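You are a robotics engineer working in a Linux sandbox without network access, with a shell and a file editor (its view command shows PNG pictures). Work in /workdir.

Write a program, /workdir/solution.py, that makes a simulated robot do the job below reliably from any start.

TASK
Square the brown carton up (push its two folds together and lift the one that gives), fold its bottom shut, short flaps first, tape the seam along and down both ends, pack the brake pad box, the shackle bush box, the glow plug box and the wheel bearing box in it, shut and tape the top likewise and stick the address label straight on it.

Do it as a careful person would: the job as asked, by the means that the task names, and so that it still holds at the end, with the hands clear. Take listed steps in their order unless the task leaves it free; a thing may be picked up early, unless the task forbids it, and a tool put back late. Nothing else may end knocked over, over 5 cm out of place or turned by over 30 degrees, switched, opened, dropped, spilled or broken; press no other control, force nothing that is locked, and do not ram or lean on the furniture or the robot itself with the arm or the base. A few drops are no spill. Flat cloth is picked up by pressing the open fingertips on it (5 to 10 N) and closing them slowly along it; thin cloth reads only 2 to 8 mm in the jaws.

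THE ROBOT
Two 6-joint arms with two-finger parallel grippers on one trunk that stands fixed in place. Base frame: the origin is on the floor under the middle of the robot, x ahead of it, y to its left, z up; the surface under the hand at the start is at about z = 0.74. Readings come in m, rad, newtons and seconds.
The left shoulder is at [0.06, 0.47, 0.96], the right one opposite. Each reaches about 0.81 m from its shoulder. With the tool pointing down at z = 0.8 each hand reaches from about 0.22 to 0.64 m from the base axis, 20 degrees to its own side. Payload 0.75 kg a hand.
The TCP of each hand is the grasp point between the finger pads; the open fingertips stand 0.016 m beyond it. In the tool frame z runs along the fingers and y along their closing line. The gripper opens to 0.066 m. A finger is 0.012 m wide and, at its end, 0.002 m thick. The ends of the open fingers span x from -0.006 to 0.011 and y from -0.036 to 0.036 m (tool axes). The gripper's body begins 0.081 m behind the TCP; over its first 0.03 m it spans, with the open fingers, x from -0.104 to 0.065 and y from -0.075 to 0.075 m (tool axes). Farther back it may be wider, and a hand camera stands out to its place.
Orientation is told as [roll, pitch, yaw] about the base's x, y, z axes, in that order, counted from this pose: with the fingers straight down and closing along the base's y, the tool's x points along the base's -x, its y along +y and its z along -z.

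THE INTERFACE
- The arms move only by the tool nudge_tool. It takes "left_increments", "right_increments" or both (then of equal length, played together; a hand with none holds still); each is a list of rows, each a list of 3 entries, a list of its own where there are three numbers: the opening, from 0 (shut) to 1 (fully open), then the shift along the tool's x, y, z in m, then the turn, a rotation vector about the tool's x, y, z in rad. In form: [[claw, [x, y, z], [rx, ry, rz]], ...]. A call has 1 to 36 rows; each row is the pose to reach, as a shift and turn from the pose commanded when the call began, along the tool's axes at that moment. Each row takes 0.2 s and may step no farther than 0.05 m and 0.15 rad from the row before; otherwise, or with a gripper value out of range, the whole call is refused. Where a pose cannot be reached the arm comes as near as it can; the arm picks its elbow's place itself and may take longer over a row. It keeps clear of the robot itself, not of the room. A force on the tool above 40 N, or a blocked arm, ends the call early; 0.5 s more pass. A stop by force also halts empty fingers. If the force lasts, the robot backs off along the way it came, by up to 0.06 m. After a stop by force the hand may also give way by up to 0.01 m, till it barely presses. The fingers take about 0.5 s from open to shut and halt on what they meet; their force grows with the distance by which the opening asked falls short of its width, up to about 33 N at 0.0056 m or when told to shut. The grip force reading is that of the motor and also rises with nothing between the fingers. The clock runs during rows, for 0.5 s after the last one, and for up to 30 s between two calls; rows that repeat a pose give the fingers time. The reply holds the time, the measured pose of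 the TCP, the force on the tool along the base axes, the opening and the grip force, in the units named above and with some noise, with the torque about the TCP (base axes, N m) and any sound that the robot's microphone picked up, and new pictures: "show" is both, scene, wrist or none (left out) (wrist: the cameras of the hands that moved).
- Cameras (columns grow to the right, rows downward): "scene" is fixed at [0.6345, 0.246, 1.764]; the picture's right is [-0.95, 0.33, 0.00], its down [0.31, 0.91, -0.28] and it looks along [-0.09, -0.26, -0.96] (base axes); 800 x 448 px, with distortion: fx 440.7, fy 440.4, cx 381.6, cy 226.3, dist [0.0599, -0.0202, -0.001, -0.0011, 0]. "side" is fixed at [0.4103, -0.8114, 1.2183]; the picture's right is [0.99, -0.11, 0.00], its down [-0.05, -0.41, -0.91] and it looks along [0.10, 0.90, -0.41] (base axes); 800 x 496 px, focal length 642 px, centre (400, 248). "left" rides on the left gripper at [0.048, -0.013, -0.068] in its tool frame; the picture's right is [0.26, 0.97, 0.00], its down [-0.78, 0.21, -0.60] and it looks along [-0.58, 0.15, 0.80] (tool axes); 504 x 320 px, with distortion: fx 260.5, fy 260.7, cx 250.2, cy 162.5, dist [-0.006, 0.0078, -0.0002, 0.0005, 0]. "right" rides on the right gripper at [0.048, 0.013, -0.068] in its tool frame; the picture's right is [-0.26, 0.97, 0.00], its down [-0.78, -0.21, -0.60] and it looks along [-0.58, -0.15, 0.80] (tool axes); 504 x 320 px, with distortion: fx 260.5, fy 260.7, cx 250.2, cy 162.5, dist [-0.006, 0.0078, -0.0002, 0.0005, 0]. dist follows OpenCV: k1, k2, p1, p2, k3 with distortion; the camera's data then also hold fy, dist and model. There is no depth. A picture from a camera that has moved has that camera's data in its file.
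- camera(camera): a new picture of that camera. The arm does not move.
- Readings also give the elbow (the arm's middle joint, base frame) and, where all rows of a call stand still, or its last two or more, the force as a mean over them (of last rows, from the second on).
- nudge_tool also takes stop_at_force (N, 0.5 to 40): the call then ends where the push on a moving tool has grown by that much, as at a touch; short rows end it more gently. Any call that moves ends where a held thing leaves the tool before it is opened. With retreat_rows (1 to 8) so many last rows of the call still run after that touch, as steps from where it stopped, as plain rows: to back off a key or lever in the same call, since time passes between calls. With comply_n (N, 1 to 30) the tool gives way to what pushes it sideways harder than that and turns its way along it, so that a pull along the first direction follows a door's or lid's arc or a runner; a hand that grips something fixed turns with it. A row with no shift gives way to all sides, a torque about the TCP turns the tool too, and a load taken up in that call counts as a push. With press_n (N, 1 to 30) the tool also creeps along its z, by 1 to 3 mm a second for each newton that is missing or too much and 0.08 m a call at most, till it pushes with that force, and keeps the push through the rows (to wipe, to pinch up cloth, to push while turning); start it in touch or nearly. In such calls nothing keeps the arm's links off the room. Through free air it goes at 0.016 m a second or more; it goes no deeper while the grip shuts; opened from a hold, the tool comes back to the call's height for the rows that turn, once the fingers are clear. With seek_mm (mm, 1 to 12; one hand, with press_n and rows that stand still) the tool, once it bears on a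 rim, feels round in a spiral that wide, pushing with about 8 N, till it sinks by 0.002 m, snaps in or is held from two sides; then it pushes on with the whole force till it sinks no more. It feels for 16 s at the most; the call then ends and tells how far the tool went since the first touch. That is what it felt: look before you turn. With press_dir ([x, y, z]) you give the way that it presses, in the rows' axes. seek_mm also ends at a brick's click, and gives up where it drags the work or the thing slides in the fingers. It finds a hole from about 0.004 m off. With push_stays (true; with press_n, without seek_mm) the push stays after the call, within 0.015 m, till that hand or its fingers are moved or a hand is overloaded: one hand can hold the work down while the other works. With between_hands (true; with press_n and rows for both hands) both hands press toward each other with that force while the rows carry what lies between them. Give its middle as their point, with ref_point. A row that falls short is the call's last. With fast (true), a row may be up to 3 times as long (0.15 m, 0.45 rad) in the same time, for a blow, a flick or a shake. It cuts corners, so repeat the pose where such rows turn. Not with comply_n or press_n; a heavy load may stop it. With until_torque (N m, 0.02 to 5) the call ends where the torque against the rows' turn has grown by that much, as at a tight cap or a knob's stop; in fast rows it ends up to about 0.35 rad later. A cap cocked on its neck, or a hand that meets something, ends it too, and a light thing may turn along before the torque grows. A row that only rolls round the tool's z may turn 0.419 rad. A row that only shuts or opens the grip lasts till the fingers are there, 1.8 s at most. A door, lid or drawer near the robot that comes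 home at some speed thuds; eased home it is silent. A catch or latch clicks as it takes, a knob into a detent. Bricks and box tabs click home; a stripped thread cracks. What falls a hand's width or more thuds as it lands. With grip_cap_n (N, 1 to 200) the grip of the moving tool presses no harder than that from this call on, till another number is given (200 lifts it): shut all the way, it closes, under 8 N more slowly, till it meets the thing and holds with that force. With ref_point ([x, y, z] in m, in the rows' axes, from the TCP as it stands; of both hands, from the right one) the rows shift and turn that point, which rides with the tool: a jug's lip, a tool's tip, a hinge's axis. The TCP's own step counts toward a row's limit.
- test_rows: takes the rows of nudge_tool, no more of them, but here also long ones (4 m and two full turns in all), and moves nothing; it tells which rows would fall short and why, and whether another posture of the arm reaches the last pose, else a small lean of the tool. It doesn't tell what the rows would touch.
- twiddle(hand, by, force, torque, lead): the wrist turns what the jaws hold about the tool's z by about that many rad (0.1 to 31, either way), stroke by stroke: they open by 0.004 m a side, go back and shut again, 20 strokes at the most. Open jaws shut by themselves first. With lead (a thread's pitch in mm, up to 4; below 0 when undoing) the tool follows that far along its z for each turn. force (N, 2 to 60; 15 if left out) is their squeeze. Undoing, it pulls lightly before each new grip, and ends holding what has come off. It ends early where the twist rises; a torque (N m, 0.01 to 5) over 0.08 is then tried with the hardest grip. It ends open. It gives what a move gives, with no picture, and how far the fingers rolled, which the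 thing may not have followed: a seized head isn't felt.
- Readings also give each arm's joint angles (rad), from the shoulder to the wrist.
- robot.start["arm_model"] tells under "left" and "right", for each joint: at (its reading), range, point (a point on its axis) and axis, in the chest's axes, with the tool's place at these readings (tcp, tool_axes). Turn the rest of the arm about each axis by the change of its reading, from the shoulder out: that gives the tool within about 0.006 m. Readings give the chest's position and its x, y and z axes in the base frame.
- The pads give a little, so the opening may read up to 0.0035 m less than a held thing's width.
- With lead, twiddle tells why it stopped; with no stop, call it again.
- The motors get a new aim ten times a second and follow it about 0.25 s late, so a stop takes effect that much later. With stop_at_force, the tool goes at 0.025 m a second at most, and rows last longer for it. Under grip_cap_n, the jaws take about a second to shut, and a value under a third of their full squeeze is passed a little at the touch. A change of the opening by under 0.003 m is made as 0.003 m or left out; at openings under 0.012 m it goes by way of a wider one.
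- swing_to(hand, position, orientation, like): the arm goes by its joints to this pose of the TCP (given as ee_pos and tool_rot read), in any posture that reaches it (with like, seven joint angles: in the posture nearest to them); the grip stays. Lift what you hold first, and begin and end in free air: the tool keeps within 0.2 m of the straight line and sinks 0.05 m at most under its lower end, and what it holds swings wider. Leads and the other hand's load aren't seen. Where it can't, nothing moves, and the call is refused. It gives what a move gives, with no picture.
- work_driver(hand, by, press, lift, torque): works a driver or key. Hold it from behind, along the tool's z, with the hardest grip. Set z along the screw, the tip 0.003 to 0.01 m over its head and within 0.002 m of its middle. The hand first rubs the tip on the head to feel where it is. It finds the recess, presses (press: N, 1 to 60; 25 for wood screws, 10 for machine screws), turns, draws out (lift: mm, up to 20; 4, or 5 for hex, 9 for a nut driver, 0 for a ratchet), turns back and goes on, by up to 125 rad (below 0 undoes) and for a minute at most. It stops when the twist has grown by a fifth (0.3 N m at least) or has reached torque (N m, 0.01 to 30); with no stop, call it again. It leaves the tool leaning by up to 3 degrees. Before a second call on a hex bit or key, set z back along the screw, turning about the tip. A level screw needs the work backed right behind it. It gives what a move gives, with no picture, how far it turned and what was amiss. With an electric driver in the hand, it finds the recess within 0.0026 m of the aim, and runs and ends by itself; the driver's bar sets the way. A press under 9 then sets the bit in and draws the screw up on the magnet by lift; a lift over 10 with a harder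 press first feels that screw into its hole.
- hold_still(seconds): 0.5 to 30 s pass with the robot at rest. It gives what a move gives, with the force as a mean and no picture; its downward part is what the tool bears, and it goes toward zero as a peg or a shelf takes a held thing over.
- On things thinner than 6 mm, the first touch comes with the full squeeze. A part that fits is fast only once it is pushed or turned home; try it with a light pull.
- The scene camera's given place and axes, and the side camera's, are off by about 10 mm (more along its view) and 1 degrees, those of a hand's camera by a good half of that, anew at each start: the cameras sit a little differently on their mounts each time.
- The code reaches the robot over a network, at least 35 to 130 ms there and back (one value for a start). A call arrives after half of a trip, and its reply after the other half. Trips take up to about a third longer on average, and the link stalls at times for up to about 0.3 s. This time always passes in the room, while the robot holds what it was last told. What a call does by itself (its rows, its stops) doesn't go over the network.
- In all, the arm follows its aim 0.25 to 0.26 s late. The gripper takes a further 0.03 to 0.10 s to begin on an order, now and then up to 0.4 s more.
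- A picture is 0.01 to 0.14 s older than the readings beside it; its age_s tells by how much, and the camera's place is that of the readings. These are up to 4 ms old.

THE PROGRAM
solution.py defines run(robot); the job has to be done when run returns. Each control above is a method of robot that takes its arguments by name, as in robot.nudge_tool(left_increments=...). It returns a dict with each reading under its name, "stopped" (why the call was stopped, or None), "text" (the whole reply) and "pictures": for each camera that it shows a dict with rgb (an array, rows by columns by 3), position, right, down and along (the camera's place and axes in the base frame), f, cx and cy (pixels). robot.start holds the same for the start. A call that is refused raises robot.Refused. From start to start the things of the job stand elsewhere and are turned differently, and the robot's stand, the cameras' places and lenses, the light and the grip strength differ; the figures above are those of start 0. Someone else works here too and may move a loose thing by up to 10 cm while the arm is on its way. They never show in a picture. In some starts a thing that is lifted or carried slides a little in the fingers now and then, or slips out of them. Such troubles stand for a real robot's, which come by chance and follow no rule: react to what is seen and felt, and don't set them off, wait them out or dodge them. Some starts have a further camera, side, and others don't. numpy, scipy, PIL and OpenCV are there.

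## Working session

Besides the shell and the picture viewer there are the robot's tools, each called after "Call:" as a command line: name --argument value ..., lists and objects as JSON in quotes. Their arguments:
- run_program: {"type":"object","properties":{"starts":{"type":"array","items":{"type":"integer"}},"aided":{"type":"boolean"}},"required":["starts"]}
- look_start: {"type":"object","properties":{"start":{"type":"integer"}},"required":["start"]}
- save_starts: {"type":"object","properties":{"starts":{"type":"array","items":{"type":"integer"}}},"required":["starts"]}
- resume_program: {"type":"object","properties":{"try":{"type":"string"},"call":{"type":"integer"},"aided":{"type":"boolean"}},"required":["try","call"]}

Start 0 reads:
clock: 0.0
left_ee_pos: [0.4099, 0.2639, 1.0206]
left_tool_rot: [0.01, 0.016, -0.004]
left_ft_force: [-0.3, -0.3, 0.0]
left_wrist_torque: [0.0, 0.02, -0.03]
left_opening: 0.0659
left_gripper_force: 0.0
left_joint angles: [0.532, 0.176, 0.0, 1.477, -0.002, 1.508, 0.529]
left_elbow: [0.156, 0.4139, 1.245]
right_ee_pos: [0.3347, -0.1103, 1.0344]
right_tool_rot: [-0.017, 0.015, 0.007]
right_ft_force: [-0.1, -0.2, 0.2]
right_wrist_torque: [0.0, -0.01, 0.03]
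right_opening: 0.0659
right_gripper_force: 0.2
right_joint angles: [0.918, 0.344, 0.0, 1.187, 0.002, 1.634, 0.911]
right_elbow: [0.1561, -0.345, 1.222]
chest position: [-0.0001, -0.0002, 0.9598]
chest axes: [[1.0, 0.0, 0.0], [0.0, 1.0, 0.0], [0.0, 0.0, 1.0]]
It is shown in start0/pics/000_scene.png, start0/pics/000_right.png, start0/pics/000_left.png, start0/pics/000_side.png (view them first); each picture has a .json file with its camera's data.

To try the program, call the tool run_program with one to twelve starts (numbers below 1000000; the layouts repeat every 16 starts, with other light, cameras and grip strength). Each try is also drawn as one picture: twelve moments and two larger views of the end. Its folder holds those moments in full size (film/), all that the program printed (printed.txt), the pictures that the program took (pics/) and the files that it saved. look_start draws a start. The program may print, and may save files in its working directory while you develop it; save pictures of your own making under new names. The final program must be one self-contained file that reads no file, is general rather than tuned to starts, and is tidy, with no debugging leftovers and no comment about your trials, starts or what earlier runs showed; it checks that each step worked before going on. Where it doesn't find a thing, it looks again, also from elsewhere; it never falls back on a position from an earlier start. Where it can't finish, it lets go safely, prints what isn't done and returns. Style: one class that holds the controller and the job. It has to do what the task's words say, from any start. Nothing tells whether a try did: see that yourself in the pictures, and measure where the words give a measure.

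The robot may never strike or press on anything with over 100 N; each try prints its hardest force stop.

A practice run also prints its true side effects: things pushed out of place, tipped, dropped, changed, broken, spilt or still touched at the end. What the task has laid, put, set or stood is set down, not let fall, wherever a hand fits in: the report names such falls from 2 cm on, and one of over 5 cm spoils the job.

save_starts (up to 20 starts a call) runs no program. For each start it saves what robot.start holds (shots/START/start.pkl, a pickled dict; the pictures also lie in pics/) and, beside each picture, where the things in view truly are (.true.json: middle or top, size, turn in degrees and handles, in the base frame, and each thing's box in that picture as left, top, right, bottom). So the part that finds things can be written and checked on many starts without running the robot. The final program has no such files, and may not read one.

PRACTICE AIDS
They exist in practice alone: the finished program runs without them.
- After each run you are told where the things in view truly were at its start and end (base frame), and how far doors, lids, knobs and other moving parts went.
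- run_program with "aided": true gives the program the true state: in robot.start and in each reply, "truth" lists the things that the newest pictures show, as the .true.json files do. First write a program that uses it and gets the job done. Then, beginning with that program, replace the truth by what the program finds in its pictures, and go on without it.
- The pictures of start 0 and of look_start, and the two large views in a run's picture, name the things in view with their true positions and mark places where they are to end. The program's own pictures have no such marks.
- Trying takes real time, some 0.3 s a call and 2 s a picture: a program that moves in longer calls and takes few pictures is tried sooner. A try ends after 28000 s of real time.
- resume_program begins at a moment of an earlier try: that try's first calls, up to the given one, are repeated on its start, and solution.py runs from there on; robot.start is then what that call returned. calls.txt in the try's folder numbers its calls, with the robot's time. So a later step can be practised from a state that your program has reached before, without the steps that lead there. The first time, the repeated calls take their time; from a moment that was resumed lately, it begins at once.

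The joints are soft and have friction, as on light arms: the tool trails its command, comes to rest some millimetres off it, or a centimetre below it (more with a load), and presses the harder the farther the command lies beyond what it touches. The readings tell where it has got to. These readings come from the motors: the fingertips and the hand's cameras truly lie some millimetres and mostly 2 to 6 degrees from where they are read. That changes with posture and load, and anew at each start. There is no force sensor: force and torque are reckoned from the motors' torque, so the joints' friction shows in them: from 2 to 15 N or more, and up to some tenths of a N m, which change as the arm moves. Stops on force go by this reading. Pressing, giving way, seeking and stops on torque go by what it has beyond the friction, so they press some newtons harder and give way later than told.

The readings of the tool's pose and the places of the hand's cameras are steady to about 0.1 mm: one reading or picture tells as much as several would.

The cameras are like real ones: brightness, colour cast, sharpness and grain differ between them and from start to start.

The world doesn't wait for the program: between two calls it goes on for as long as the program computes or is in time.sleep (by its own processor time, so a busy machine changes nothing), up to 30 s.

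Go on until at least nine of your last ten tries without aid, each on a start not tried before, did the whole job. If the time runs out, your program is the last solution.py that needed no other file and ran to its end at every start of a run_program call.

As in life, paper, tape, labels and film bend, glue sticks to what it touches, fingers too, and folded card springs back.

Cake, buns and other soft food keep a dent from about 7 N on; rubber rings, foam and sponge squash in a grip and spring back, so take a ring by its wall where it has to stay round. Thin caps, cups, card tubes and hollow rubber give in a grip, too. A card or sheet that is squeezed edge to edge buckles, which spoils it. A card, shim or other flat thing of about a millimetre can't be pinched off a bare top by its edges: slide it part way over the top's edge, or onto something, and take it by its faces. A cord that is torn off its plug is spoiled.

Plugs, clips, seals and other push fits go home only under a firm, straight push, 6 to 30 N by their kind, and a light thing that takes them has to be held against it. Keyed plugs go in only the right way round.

```bash
cd /workdir; ls -laR . | head -60; nproc; free -g; python3 -V
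```

```text
.:
total 16
drwxr-xr-x  4 agent agent 4096 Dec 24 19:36 .
drwxr-xr-x 22 root  root  4096 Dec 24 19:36 ..
drwxr-xr-x  2 agent agent 4096 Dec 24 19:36 pics
drwxr-xr-x  3 agent agent 4096 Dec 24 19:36 start0

./pics:
total 8
drwxr-xr-x 2 agent agent 4096 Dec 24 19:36 .
drwxr-xr-x 4 agent agent 4096 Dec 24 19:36 ..

./start0:
total 12
drwxr-xr-x 3 agent agent 4096 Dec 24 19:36 .
drwxr-xr-x 4 agent agent 4096 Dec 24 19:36 ..
drwxr-xr-x 2 agent agent 4096 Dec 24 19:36 pics

./start0/pics:
total 1636
drwxr-xr-x 2 agent agent   4096 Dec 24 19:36 .
drwxr-xr-x 3 agent agent   4096 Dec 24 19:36 ..
-rw-r--r-- 1 agent agent    275 Jan  1  1970 000_left.json
-rw-r--r-- 1 agent agent 218279 Jan  1  1970 000_left.png
-rw-r--r-- 1 agent agent    278 Jan  1  1970 000_right.json
-rw-r--r-- 1 agent agent 276554 Jan  1  1970 000_right.png
-rw-r--r-- 1 agent agent    274 Jan  1  1970 000_scene.json
-rw-r--r-- 1 agent agent 492328 Jan  1  1970 000_scene.png
-rw-r--r-- 1 agent agent    199 Jan  1  1970 000_side.json
-rw-r--r-- 1 agent agent 654379 Jan  1  1970 000_side.png
2
               total        used        free      shared  buff/cache   available
Mem:               3           0           3           0           0           3
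Swap:              0           0           0
Python 3.13.15
```

View /workdir/start0/pics/000_scene.png

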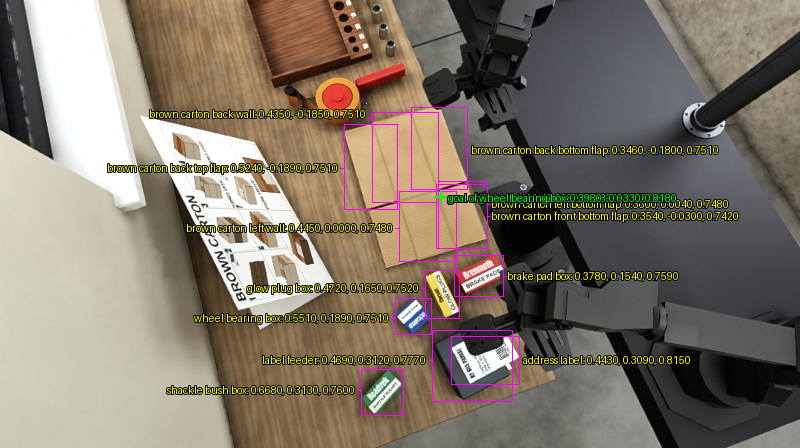

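View /workdir/start0/pics/000_side.png

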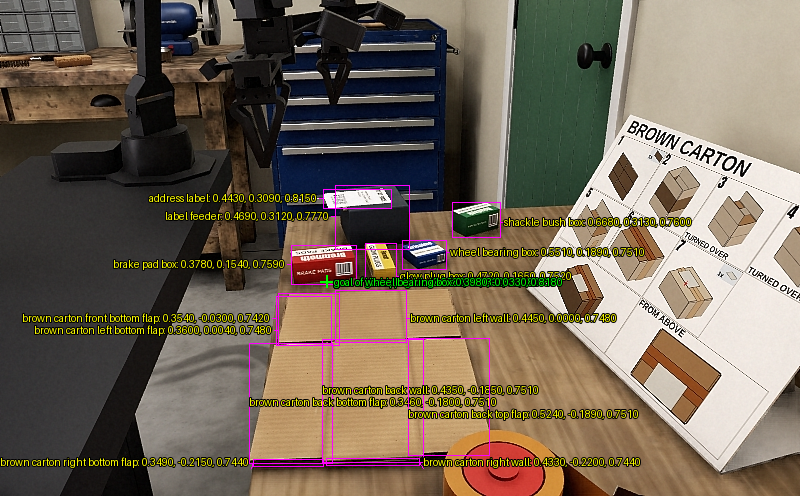

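View /workdir/start0/pics/000_left.png

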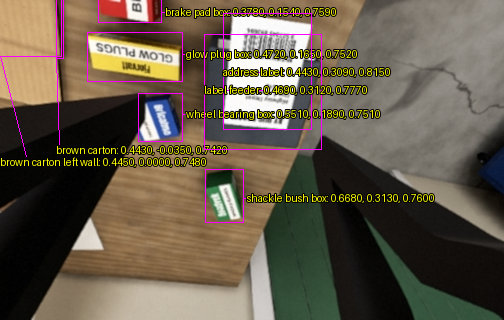

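View /workdir/start0/pics/000_right.png

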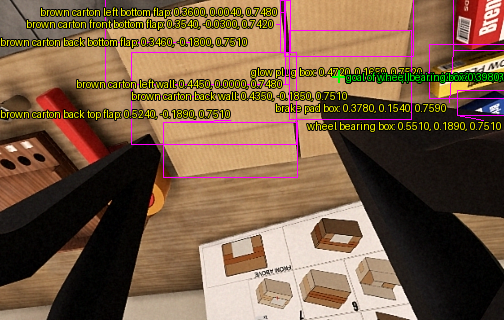

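Call:
save_starts --starts '[0,1,2,3,4,5,6,7,8,9,10,11,12,13,14,15]'

```text
shots/0: start.pkl, pics/000_scene.true.json, pics/000_right.true.json, pics/000_left.true.json, pics/000_side.true.json
shots/1: start.pkl, pics/000_scene.true.json, pics/000_right.true.json, pics/000_left.true.json, pics/000_side.true.json
shots/2: start.pkl, pics/000_scene.true.json, pics/000_right.true.json, pics/000_left.true.json, pics/000_side.true.json
shots/3: start.pkl, pics/000_scene.true.json, pics/000_right.true.json, pics/000_left.true.json, pics/000_side.true.json
shots/4: start.pkl, pics/000_scene.true.json, pics/000_right.true.json, pics/000_left.true.json, pics/000_side.true.json
shots/5: start.pkl, pics/000_scene.true.json, pics/000_right.true.json, pics/000_left.true.json, pics/000_side.true.json
shots/6: start.pkl, pics/000_scene.true.json, pics/000_right.true.json, pics/000_left.true.json, pics/000_side.true.json
shots/7: start.pkl, pics/000_scene.true.json, pics/000_right.true.json, pics/000_left.true.json, pics/000_side.true.json
shots/8: start.pkl, pics/000_scene.true.json, pics/000_right.true.json, pics/000_left.true.json, pics/000_side.true.json
shots/9: start.pkl, pics/000_scene.true.json, pics/000_right.true.json, pics/000_left.true.json, pics/000_side.true.json
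shots/10: start.pkl, pics/000_scene.true.json, pics/000_right.true.json, pics/000_left.true.json, pics/000_side.true.json
shots/11: start.pkl, pics/000_scene.true.json, pics/000_right.true.json, pics/000_left.true.json, pics/000_side.true.json
shots/12: start.pkl, pics/000_scene.true.json, pics/000_right.true.json, pics/000_left.true.json, pics/000_side.true.json
shots/13: start.pkl, pics/000_scene.true.json, pics/000_right.true.json, pics/000_left.true.json, pics/000_side.true.json
shots/14: start.pkl, pics/000_scene.true.json, pics/000_right.true.json, pics/000_left.true.json, pics/000_side.true.json
shots/15: start.pkl, pics/000_scene.true.json, pics/000_right.true.json, pics/000_left.true.json, pics/000_side.true.json
```

```bash
cd /workdir; cat start0/pics/*.json; pip list 2>/dev/null
```

```text
{"position": [0.3632, 0.2511, 1.0893], "right": [-0.2525, 0.9675, 0.0152], "down": [0.7851, 0.1957, 0.5876], "along": [0.5655, 0.1603, -0.809], "f": 260.5, "cx": 250.2, "cy": 162.5, "fy": 260.7, "dist": [-0.006, 0.0078, -0.0002, 0.0005, 0], "model": "radial", "age_s": 0.119}{"position": [0.2892, -0.097, 1.1027], "right": [0.2497, 0.9681, -0.0193], "down": [0.7852, -0.1908, 0.5892], "along": [0.5667, -0.1622, -0.8078], "f": 260.5, "cx": 250.2, "cy": 162.5, "fy": 260.7, "dist": [-0.006, 0.0078, -0.0002, 0.0005, 0], "model": "radial", "age_s": 0.111}{"position": [0.6345, 0.246, 1.764], "right": [-0.9453, 0.3263, 0.0], "down": [0.3136, 0.9084, -0.2765], "along": [-0.0902, -0.2614, -0.961], "f": 440.7, "cx": 381.6, "cy": 226.3, "fy": 440.4, "dist": [0.0599, -0.0202, -0.001, -0.0011, 0], "model": "radial", "age_s": 0.119}{"position": [0.4103, -0.8114, 1.2183], "right": [0.9938, -0.1108, 0.0], "down": [-0.0459, -0.4114, -0.9103], "along": [0.1009, 0.9047, -0.4139], "f": 641.8,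 "cx": 400.0, "cy": 248.0, "age_s": 0.112}
```

```bash
cd /workdir; ls -la shots/0 shots/0/pics; python3 -c "
import json,pickle
for c in ['scene','side','left','right']:
    print(c); 
    d=json.load(open(f'shots/0/pics/000_{c}.true.json'))
    if isinstance(d,list):
        for x in d: print(x)
    else: print(json.dumps(d))
s=pickle.load(open('shots/0/start.pkl','rb'))
for k,v in s.items():
    if k!='pictures': print(k,v)
print({c:list(p.keys()) for c,p in s['pictures'].items()})
"; python3 -c "
import numpy, scipy, cv2, PIL; print(numpy.__version__, scipy.__version__, cv2.__version__, PIL.__version__)"; python3 -c "import matplotlib" ; python3 -c "import mujoco"
```

```text
shots/0:
total 3176
drwxr-xr-x  3 agent agent    4096 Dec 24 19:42 .
drwxr-xr-x 18 agent agent    4096 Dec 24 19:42 ..
drwxr-xr-x  2 agent agent    4096 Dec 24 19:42 pics
-rw-r--r--  1 agent agent 3238649 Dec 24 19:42 start.pkl

shots/0/pics:
total 1636
drwxr-xr-x 2 agent agent   4096 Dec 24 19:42 .
drwxr-xr-x 3 agent agent   4096 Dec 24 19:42 ..
-rw-r--r-- 1 agent agent    275 Jan  1  1970 000_left.json
-rw-r--r-- 1 agent agent 212211 Jan  1  1970 000_left.png
-rw-r--r-- 1 agent agent   3056 Jan  1  1970 000_left.true.json
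-rw-r--r-- 1 agent agent    278 Jan  1  1970 000_right.json
-rw-r--r-- 1 agent agent 275815 Jan  1  1970 000_right.png
-rw-r--r-- 1 agent agent   3088 Jan  1  1970 000_right.true.json
-rw-r--r-- 1 agent agent    274 Jan  1  1970 000_scene.json
-rw-r--r-- 1 agent agent 485898 Jan  1  1970 000_scene.png
-rw-r--r-- 1 agent agent   3189 Jan  1  1970 000_scene.true.json
-rw-r--r-- 1 agent agent    199 Jan  1  1970 000_side.json
-rw-r--r-- 1 agent agent 651854 Jan  1  1970 000_side.png
-rw-r--r-- 1 agent agent   3247 Jan  1  1970 000_side.true.json
scene
{"time_s": 0.0, "things": [{"name": "brown carton", "centre": [0.443, -0.035, 0.742], "size": [0.22, 0.101, 0.004], "yaw": -93.0, "tilt": 0, "foot_top_z": [0.74, 0.743]}, {"name": "brake pad box", "centre": [0.378, 0.154, 0.759], "size": [0.1, 0.052, 0.038], "yaw": -174.0, "tilt": 0, "foot_top_z": [0.74, 0.778], "box": [454, 255, 503, 296]}, {"name": "brown carton inside", "top": [0.398, -0.033, 0.818], "size": [0.208, 0.138], "yaw": -93.0}, {"name": "shackle bush box", "centre": [0.668, 0.313, 0.76], "size": [0.08, 0.044, 0.04], "yaw": -154.0, "tilt": 0, "foot_top_z": [0.74, 0.78], "box": [361, 369, 403, 415]}, {"name": "glow plug box", "centre": [0.472, 0.165, 0.752], "size": [0.1, 0.036, 0.024], "yaw": -85.0, "tilt": 0, "foot_top_z": [0.74, 0.764], "box": [425, 270, 459, 318]}, {"name": "wheel bearing box", "centre": [0.551, 0.189, 0.751], "size": [0.056, 0.056, 0.022], "yaw": 22.0, "tilt": 0, "foot_top_z": [0.74, 0.762], "box": [395, 298, 431, 334]}, {"name": "address label", "centre": [0.443, 0.309, 0.815], "size": [0.076, 0.114, 0.0], "yaw": -83.0, "tilt": 0, "foot_top_z": [0.814, 0.816], "box": [451, 336, 519, 384]}, {"name": "label feeder", "centre": [0.469, 0.312, 0.777], "size": [0.12, 0.118, 0.075], "yaw": -83.0, "tilt":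 0, "foot_top_z": [0.74, 0.815], "box": [432, 330, 512, 401]}, {"name": "brown carton back bottom flap", "centre": [0.346, -0.18, 0.751], "handles": [[0.315, -0.214, 0.751]], "moves": "turns", "axis": [-0.05, -1.0, 0.0], "pivot": [0.385, -0.182, 0.751], "now": 0.0, "shut_open": [90.0, 0.0], "box": [411, 107, 467, 189]}, {"name": "brown carton front bottom flap", "centre": [0.354, -0.03, 0.742], "handles": [[0.326, 0.007, 0.742]], "moves": "turns", "axis": [0.05, 1.0, 0.0], "pivot": [0.392, -0.032, 0.742], "now": 0.0, "shut_open": [90.0, 0.0], "box": [438, 181, 487, 248]}, {"name": "brown carton left bottom flap", "centre": [0.36, 0.004, 0.748], "handles": [[0.329, -0.018, 0.749]], "moves": "turns", "axis": [-0.05, -1.0, 0.03], "pivot": [0.398, 0.002, 0.748], "now": 0.0, "shut_open": [90.0, 0.0], "box": [436, 184, 487, 248]}, {"name": "brown carton right bottom flap", "centre": [0.349, -0.215, 0.744], "handles": [[0.32, -0.19, 0.744]], "moves": "turns", "axis": [0.05, 1.0, -0.03], "pivot": [0.387, -0.217, 0.744], "now": -0.0, "shut_open": [90.0, 0.0]}, {"name": "brown carton back wall", "centre": [0.435, -0.185, 0.751], "moves": "turns", "axis": [-1.0, 0.05, 0.0], "pivot": [0.429, -0.295, 0.749], "now": 178.0, "shut_open": [90.0, 0.0], "box": [372, 112, 438, 202]}, {"name": "brown carton left wall", "centre": [0.445, 0.0, 0.748], "moves": "turns", "axis": [-1.0, 0.05, 0.0], "pivot": [0.441, -0.075, 0.749], "now": 2.0, "shut_open": [90.0, 0.0], "box": [399, 191, 456, 261]}, {"name": "brown carton right wall", "centre": [0.433, -0.22, 0.744], "moves": "turns", "axis": [-1.0, 0.05, 0.0], "pivot": [0.437, -0.145, 0.743], "now": 2.0, "shut_open": [90.0, 0.0]}, {"name": "brown carton back top flap", "centre": [0.524, -0.189, 0.751], "handles": [[0.554, -0.191, 0.751]], "moves":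 "turns", "axis": [0.05, 1.0, 0.0], "pivot": [0.486, -0.187, 0.751], "now": 0.0, "shut_open": [90.0, 0.0], "box": [344, 124, 397, 209]}]}
side
{"time_s": 0.0, "things": [{"name": "brown carton", "centre": [0.443, -0.035, 0.742], "size": [0.22, 0.101, 0.004], "yaw": -93.0, "tilt": 0, "foot_top_z": [0.74, 0.743]}, {"name": "brake pad box", "centre": [0.378, 0.154, 0.759], "size": [0.1, 0.052, 0.038], "yaw": -174.0, "tilt": 0, "foot_top_z": [0.74, 0.778], "box": [291, 245, 356, 284]}, {"name": "brown carton inside", "top": [0.398, -0.033, 0.818], "size": [0.208, 0.138], "yaw": -93.0}, {"name": "shackle bush box", "centre": [0.668, 0.313, 0.76], "size": [0.08, 0.044, 0.04], "yaw": -154.0, "tilt": 0, "foot_top_z": [0.74, 0.78], "box": [452, 202, 500, 237]}, {"name": "glow plug box", "centre": [0.472, 0.165, 0.752], "size": [0.1, 0.036, 0.024], "yaw": -85.0, "tilt": 0, "foot_top_z": [0.74, 0.764], "box": [365, 243, 396, 283]}, {"name": "wheel bearing box", "centre": [0.551, 0.189, 0.751], "size": [0.056, 0.056, 0.022], "yaw": 22.0, "tilt": 0, "foot_top_z": [0.74, 0.762], "box": [402, 240, 446, 269]}, {"name": "address label", "centre": [0.443, 0.309, 0.815], "size": [0.076, 0.114, 0.0], "yaw": -83.0, "tilt": 0, "foot_top_z": [0.814, 0.816], "box": [323, 189, 391, 208]}, {"name": "label feeder", "centre": [0.469, 0.312, 0.777], "size": [0.12, 0.118, 0.075], "yaw": -83.0, "tilt": 0, "foot_top_z": [0.74, 0.815], "box": [335, 185, 409, 249]}, {"name": "brown carton back bottom flap", "centre": [0.346, -0.18, 0.751], "handles": [[0.315, -0.214, 0.751]], "moves": "turns", "axis": [-0.05, -1.0, 0.0], "pivot": [0.385, -0.182, 0.751], "now": 0.0, "shut_open": [90.0, 0.0], "box": [249, 343, 332, 463]}, {"name": "brown carton front bottom flap", "centre": [0.354, -0.03, 0.742], "handles":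 [[0.326, 0.007, 0.742]], "moves": "turns", "axis": [0.05, 1.0, 0.0], "pivot": [0.392, -0.032, 0.742], "now": 0.0, "shut_open": [90.0, 0.0], "box": [276, 296, 331, 345]}, {"name": "brown carton left bottom flap", "centre": [0.36, 0.004, 0.748], "handles": [[0.329, -0.018, 0.749]], "moves": "turns", "axis": [-0.05, -1.0, 0.03], "pivot": [0.398, 0.002, 0.748], "now": 0.0, "shut_open": [90.0, 0.0], "box": [278, 293, 339, 345]}, {"name": "brown carton right bottom flap", "centre": [0.349, -0.215, 0.744], "handles": [[0.32, -0.19, 0.744]], "moves": "turns", "axis": [0.05, 1.0, -0.03], "pivot": [0.387, -0.217, 0.744], "now": -0.0, "shut_open": [90.0, 0.0], "box": [253, 459, 323, 466]}, {"name": "brown carton back wall", "centre": [0.435, -0.185, 0.751], "moves": "turns", "axis": [-1.0, 0.05, 0.0], "pivot": [0.429, -0.295, 0.749], "now": 178.0, "shut_open": [90.0, 0.0], "box": [322, 339, 423, 462]}, {"name": "brown carton left wall", "centre": [0.445, 0.0, 0.748], "moves": "turns", "axis": [-1.0, 0.05, 0.0], "pivot": [0.441, -0.075, 0.749], "now": 2.0, "shut_open": [90.0, 0.0], "box": [335, 290, 406, 342]}, {"name": "brown carton right wall", "centre": [0.433, -0.22, 0.744], "moves": "turns", "axis": [-1.0, 0.05, 0.0], "pivot": [0.437, -0.145, 0.743], "now": 2.0, "shut_open": [90.0, 0.0], "box": [326, 458, 419, 465]}, {"name": "brown carton back top flap", "centre": [0.524, -0.189, 0.751], "handles": [[0.554, -0.191, 0.751]], "moves": "turns", "axis": [0.05, 1.0, 0.0], "pivot": [0.486, -0.187, 0.751], "now": 0.0, "shut_open": [90.0, 0.0], "box": [408, 338, 489, 455]}]}
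left
{"time_s": 0.0, "things": [{"name": "brown carton", "centre": [0.443, -0.035, 0.742], "size": [0.22, 0.101, 0.004], "yaw": -93.0, "tilt": 0, "foot_top_z": [0.74, 0.743], "box": [56, -1, 63, 58]}, {"name": "brake pad box", "centre": [0.378, 0.154, 0.759], "size": [0.1, 0.052, 0.038], "yaw": -174.0, "tilt": 0, "foot_top_z": [0.74, 0.778], "box": [98, -1, 161, 22]}, {"name": "brown carton inside", "top": [0.398, -0.033, 0.818], "size": [0.208, 0.138], "yaw": -93.0}, {"name": "shackle bush box", "centre": [0.668, 0.313, 0.76], "size": [0.08, 0.044, 0.04], "yaw": -154.0, "tilt": 0, "foot_top_z": [0.74, 0.78], "box": [205, 169, 243, 222]}, {"name": "glow plug box", "centre": [0.472, 0.165, 0.752], "size": [0.1, 0.036, 0.024], "yaw": -85.0, "tilt": 0, "foot_top_z": [0.74, 0.764], "box": [87, 32, 182, 81]}, {"name": "wheel bearing box", "centre": [0.551, 0.189, 0.751], "size": [0.056, 0.056, 0.022], "yaw": 22.0, "tilt": 0, "foot_top_z": [0.74, 0.762], "box": [138, 93, 182, 141]}, {"name": "address label", "centre": [0.443, 0.309, 0.815], "size": [0.076, 0.114, 0.0], "yaw": -83.0, "tilt": 0, "foot_top_z": [0.814, 0.816], "box": [223, 13, 311, 129]}, {"name": "label feeder", "centre": [0.469, 0.312, 0.777], "size": [0.12, 0.118, 0.075], "yaw": -83.0, "tilt": 0, "foot_top_z": [0.74, 0.815], "box": [204, 34, 321, 149]}, {"name": "brown carton back bottom flap", "centre": [0.346, -0.18, 0.751], "handles": [[0.315, -0.214, 0.751]], "moves": "turns", "axis": [-0.05, -1.0, 0.0], "pivot": [0.385, -0.182, 0.751], "now": 0.0, "shut_open": [90.0, 0.0]}, {"name": "brown carton front bottom flap", "centre": [0.354, -0.03, 0.742], "handles": [[0.326, 0.007, 0.742]], "moves": "turns", "axis": [0.05, 1.0, 0.0], "pivot": [0.392, -0.032, 0.742], "now": 0.0, "shut_open": [90.0, 0.0]}, {"name":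 "brown carton left bottom flap", "centre": [0.36, 0.004, 0.748], "handles": [[0.329, -0.018, 0.749]], "moves": "turns", "axis": [-0.05, -1.0, 0.03], "pivot": [0.398, 0.002, 0.748], "now": 0.0, "shut_open": [90.0, 0.0]}, {"name": "brown carton right bottom flap", "centre": [0.349, -0.215, 0.744], "handles": [[0.32, -0.19, 0.744]], "moves": "turns", "axis": [0.05, 1.0, -0.03], "pivot": [0.387, -0.217, 0.744], "now": -0.0, "shut_open": [90.0, 0.0]}, {"name": "brown carton back wall", "centre": [0.435, -0.185, 0.751], "moves": "turns", "axis": [-1.0, 0.05, 0.0], "pivot": [0.429, -0.295, 0.749], "now": 178.0, "shut_open": [90.0, 0.0]}, {"name": "brown carton left wall", "centre": [0.445, 0.0, 0.748], "moves": "turns", "axis": [-1.0, 0.05, 0.0], "pivot": [0.441, -0.075, 0.749], "now": 2.0, "shut_open": [90.0, 0.0], "box": [-9, -2, 61, 56]}, {"name": "brown carton right wall", "centre": [0.433, -0.22, 0.744], "moves": "turns", "axis": [-1.0, 0.05, 0.0], "pivot": [0.437, -0.145, 0.743], "now": 2.0, "shut_open": [90.0, 0.0]}, {"name": "brown carton back top flap", "centre": [0.524, -0.189, 0.751], "handles": [[0.554, -0.191, 0.751]], "moves": "turns", "axis": [0.05, 1.0, 0.0], "pivot": [0.486, -0.187, 0.751], "now": 0.0, "shut_open": [90.0, 0.0]}]}
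right
{"time_s": 0.0, "things": [{"name": "brown carton", "centre": [0.443, -0.035, 0.742], "size": [0.22, 0.101, 0.004], "yaw": -93.0, "tilt": 0, "foot_top_z": [0.74, 0.743]}, {"name": "brake pad box", "centre": [0.378, 0.154, 0.759], "size": [0.1, 0.052, 0.038], "yaw": -174.0, "tilt": 0, "foot_top_z": [0.74, 0.778], "box": [453, -2, 510, 50]}, {"name": "brown carton inside", "top": [0.398, -0.033, 0.818], "size": [0.208, 0.138], "yaw": -93.0}, {"name": "shackle bush box", "centre": [0.668, 0.313, 0.76], "size": [0.08, 0.044, 0.04], "yaw": -154.0, "tilt": 0, "foot_top_z": [0.74, 0.78]}, {"name": "glow plug box", "centre": [0.472, 0.165, 0.752], "size": [0.1, 0.036, 0.024], "yaw": -85.0, "tilt": 0, "foot_top_z": [0.74, 0.764], "box": [429, 44, 509, 98]}, {"name": "wheel bearing box", "centre": [0.551, 0.189, 0.751], "size": [0.056, 0.056, 0.022], "yaw": 22.0, "tilt": 0, "foot_top_z": [0.74, 0.762], "box": [457, 90, 509, 115]}, {"name": "address label", "centre": [0.443, 0.309, 0.815], "size": [0.076, 0.114, 0.0], "yaw": -83.0, "tilt": 0, "foot_top_z": [0.814, 0.816]}, {"name": "label feeder", "centre": [0.469, 0.312, 0.777], "size": [0.12, 0.118, 0.075], "yaw": -83.0, "tilt": 0, "foot_top_z": [0.74, 0.815]}, {"name": "brown carton back bottom flap", "centre": [0.346, -0.18, 0.751], "handles": [[0.315, -0.214, 0.751]], "moves": "turns", "axis": [-0.05, -1.0, 0.0], "pivot": [0.385, -0.182, 0.751], "now": 0.0, "shut_open": [90.0, 0.0], "box": [105, -1, 285, 84]}, {"name": "brown carton front bottom flap", "centre": [0.354, -0.03, 0.742], "handles": [[0.326, 0.007, 0.742]], "moves": "turns", "axis": [0.05, 1.0, 0.0], "pivot": [0.392, -0.032, 0.742], "now": 0.0, "shut_open": [90.0, 0.0], "box": [280, 0, 290, 52]}, {"name": "brown carton left bottom flap", "centre": [0.36, 0.004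, 0.748], "handles": [[0.329, -0.018, 0.749]], "moves": "turns", "axis": [-0.05, -1.0, 0.03], "pivot": [0.398, 0.002, 0.748], "now": 0.0, "shut_open": [90.0, 0.0], "box": [284, -1, 413, 56]}, {"name": "brown carton right bottom flap", "centre": [0.349, -0.215, 0.744], "handles": [[0.32, -0.19, 0.744]], "moves": "turns", "axis": [0.05, 1.0, -0.03], "pivot": [0.387, -0.217, 0.744], "now": -0.0, "shut_open": [90.0, 0.0]}, {"name": "brown carton back wall", "centre": [0.435, -0.185, 0.751], "moves": "turns", "axis": [-1.0, 0.05, 0.0], "pivot": [0.429, -0.295, 0.749], "now": 178.0, "shut_open": [90.0, 0.0], "box": [131, 52, 296, 144]}, {"name": "brown carton left wall", "centre": [0.445, 0.0, 0.748], "moves": "turns", "axis": [-1.0, 0.05, 0.0], "pivot": [0.441, -0.075, 0.749], "now": 2.0, "shut_open": [90.0, 0.0], "box": [289, 30, 411, 119]}, {"name": "brown carton right wall", "centre": [0.433, -0.22, 0.744], "moves": "turns", "axis": [-1.0, 0.05, 0.0], "pivot": [0.437, -0.145, 0.743], "now": 2.0, "shut_open": [90.0, 0.0]}, {"name": "brown carton back top flap", "centre": [0.524, -0.189, 0.751], "handles": [[0.554, -0.191, 0.751]], "moves": "turns", "axis": [0.05, 1.0, 0.0], "pivot": [0.486, -0.187, 0.751], "now": 0.0, "shut_open": [90.0, 0.0], "box": [163, 122, 297, 177]}]}
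stopped None
text clock: 0.0
left_ee_pos: [0.4099, 0.2639, 1.0206]
left_tool_rot: [0.01, 0.016, -0.004]
left_ft_force: [-0.3, -0.3, 0.0]
left_wrist_torque: [0.0, 0.02, -0.03]
left_opening: 0.0659
left_gripper_force: 0.0
left_joint angles: [0.532, 0.176, 0.0, 1.477, -0.002, 1.508, 0.529]
left_elbow: [0.156, 0.4139, 1.245]
right_ee_pos: [0.3347, -0.1103, 1.0344]
right_tool_rot: [-0.017, 0.015, 0.007]
right_ft_force: [-0.1, -0.2, 0.2]
right_wrist_torque: [0.0, -0.01, 0.03]
right_opening: 0.0659
right_gripper_force: 0.2
right_joint angles: [0.918, 0.344, 0.0, 1.187, 0.002, 1.634, 0.911]
right_elbow: [0.1561, -0.345, 1.222]
chest position: [-0.0001, -0.0002, 0.9598]
chest axes: [[1.0, 0.0, 0.0], [0.0, 1.0, 0.0], [0.0, 0.0, 1.0]]
clock 0.0
left_ee_pos [0.4099, 0.2639, 1.0206]
left_tool_rot [0.01, 0.016, -0.004]
left_ft_force [-0.3, -0.3, 0.0]
left_wrist_torque [0.0, 0.02, -0.03]
left_opening 0.0659
left_gripper_force 0.0
left_joint angles [0.532, 0.176, 0.0, 1.477, -0.002, 1.508, 0.529]
left_elbow [0.156, 0.4139, 1.245]
right_ee_pos [0.3347, -0.1103, 1.0344]
right_tool_rot [-0.017, 0.015, 0.007]
right_ft_force [-0.1, -0.2, 0.2]
right_wrist_torque [0.0, -0.01, 0.03]
right_opening 0.0659
right_gripper_force 0.2
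right_joint angles [0.918, 0.344, 0.0, 1.187, 0.002, 1.634, 0.911]
right_elbow [0.1561, -0.345, 1.222]
chest position [-0.0001, -0.0002, 0.9598]
chest axes [[1.0, 0.0, 0.0], [0.0, 1.0, 0.0], [0.0, 0.0, 1.0]]
arm_model {'left': {'at': [0.53233, 0.17575, 0.0, 1.47707, -0.00105, 1.50866, 0.52866], 'range': [[-3.05433, 3.05433], [-1.81514, 1.22173], [0.0, 0.0], [0.03491, 3.10669], [-3.05433, 3.05433], [-1.8326, 2.19911], [-3.05433, 3.05433]], 'point': [[0.06, 0.47, -0.048], [0.06, 0.47, 0.0], [0.06, 0.47, 0.0], [0.1557, 0.4136, 0.285], [0.3274, 0.3125, 0.2686], [0.4133, 0.2619, 0.2604], [0.4116, 0.263, 0.1557]], 'axis': [[0.0, 0.0, -1.0], [0.5075, 0.8616, 0.0], [0.0, 0.0, 0.0], [0.5075, 0.8616, 0.0], [-0.8587, 0.5058, 0.0819], [0.5076, 0.8616, 0.001], [0.0166, -0.011, 0.9998]], 'slides': [False, False, False, False, False, False, False], 'tcp': [0.4101, 0.2641, 0.0607], 'tool_axes': [[-0.9999, 0.003, 0.0158], [0.0031, 0.9999, 0.0109], [-0.0158, 0.011, -0.9998]]}, 'right': {'at': [0.91804, 0.34418, 0.0, 1.18735, 0.00192, 1.63328, 0.91019], 'range': [[-3.05433, 3.05433], [-1.81514, 1.22173], [0.0, 0.0], [0.03491, 3.10669], [-3.05433, 3.05433], [-1.8326, 2.19911], [-3.05433, 3.05433]], 'point': [[0.06, -0.47, -0.0481], [0.06, -0.47, 0.0], [0.06, -0.47, 0.0], [0.1555, -0.3451, 0.2623], [0.2769, -0.1863, 0.2702], [0.3376, -0.1069, 0.2741], [0.336, -0.1087, 0.1694]], 'axis': [[0.0, 0.0, 1.0], [-0.7944, 0.6074, 0.0], [0.0, 0.0, 0.0], [-0.7944, 0.6074, 0.0], [0.6069, 0.7938, 0.0392], [-0.7945, 0.6073, 0.0019], [-0.0157, -0.0173, -0.9997]], 'slides': [False, False, False, False, False, False, False], 'tcp': [0.3345, -0.1104, 0.0744], 'tool_axes': [[-0.9999, -0.0069, 0.015], [-0.0072, 0.9998, -0.0172], [-0.0149, -0.0173, -0.9997]]}}
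{'scene': ['position', 'right', 'down', 'along', 'f', 'cx', 'cy', 'fy', 'dist', 'model', 'age_s', 'rgb'], 'right': ['position', 'right', 'down', 'along', 'f', 'cx', 'cy', 'fy', 'dist', 'model', 'age_s', 'rgb'], 'left': ['position', 'right', 'down', 'along', 'f', 'cx', 'cy', 'fy', 'dist', 'model', 'age_s', 'rgb'], 'side': ['position', 'right', 'down', 'along', 'f', 'cx', 'cy', 'age_s', 'rgb']}
2.3.5 1.16.1 4.12.0 12.3.0Traceback (most recent call last):
  File "<string>", line 1, in <module>
    import matplotlib
ModuleNotFoundError: No module named 'matplotlib'
```

```bash
cd /workdir; python3 -c "import mujoco; print(mujoco.__version__)"; python3 - <<'E'
import cv2, numpy as np, glob, os
os.makedirs('v',exist_ok=True)
for k in range(2):
    ims=[cv2.imread(f'shots/{i}/pics/000_scene.png') for i in range(8*k,8*k+8)]
    print([im.shape for im in ims])
    ims=[cv2.resize(im,(800,448)) for im in ims]
    for i,im in enumerate(ims): cv2.putText(im,str(8*k+i),(10,30),0,1,(0,0,255),2)
    cv2.imwrite(f'v/scenes{k}.png',np.vstack([np.hstack(ims[2*j:2*j+2]) for j in range(4)]))
E
```

```text
3.10.0
[(448, 800, 3), (448, 800, 3), (448, 800, 3), (448, 800, 3), (448, 800, 3), (448, 800, 3), (448, 800, 3), (448, 800, 3)]
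[(448, 800, 3), (448, 800, 3), (448, 800, 3), (448, 800, 3), (448, 800, 3), (448, 800, 3), (448, 800, 3), (448, 800, 3)]
```

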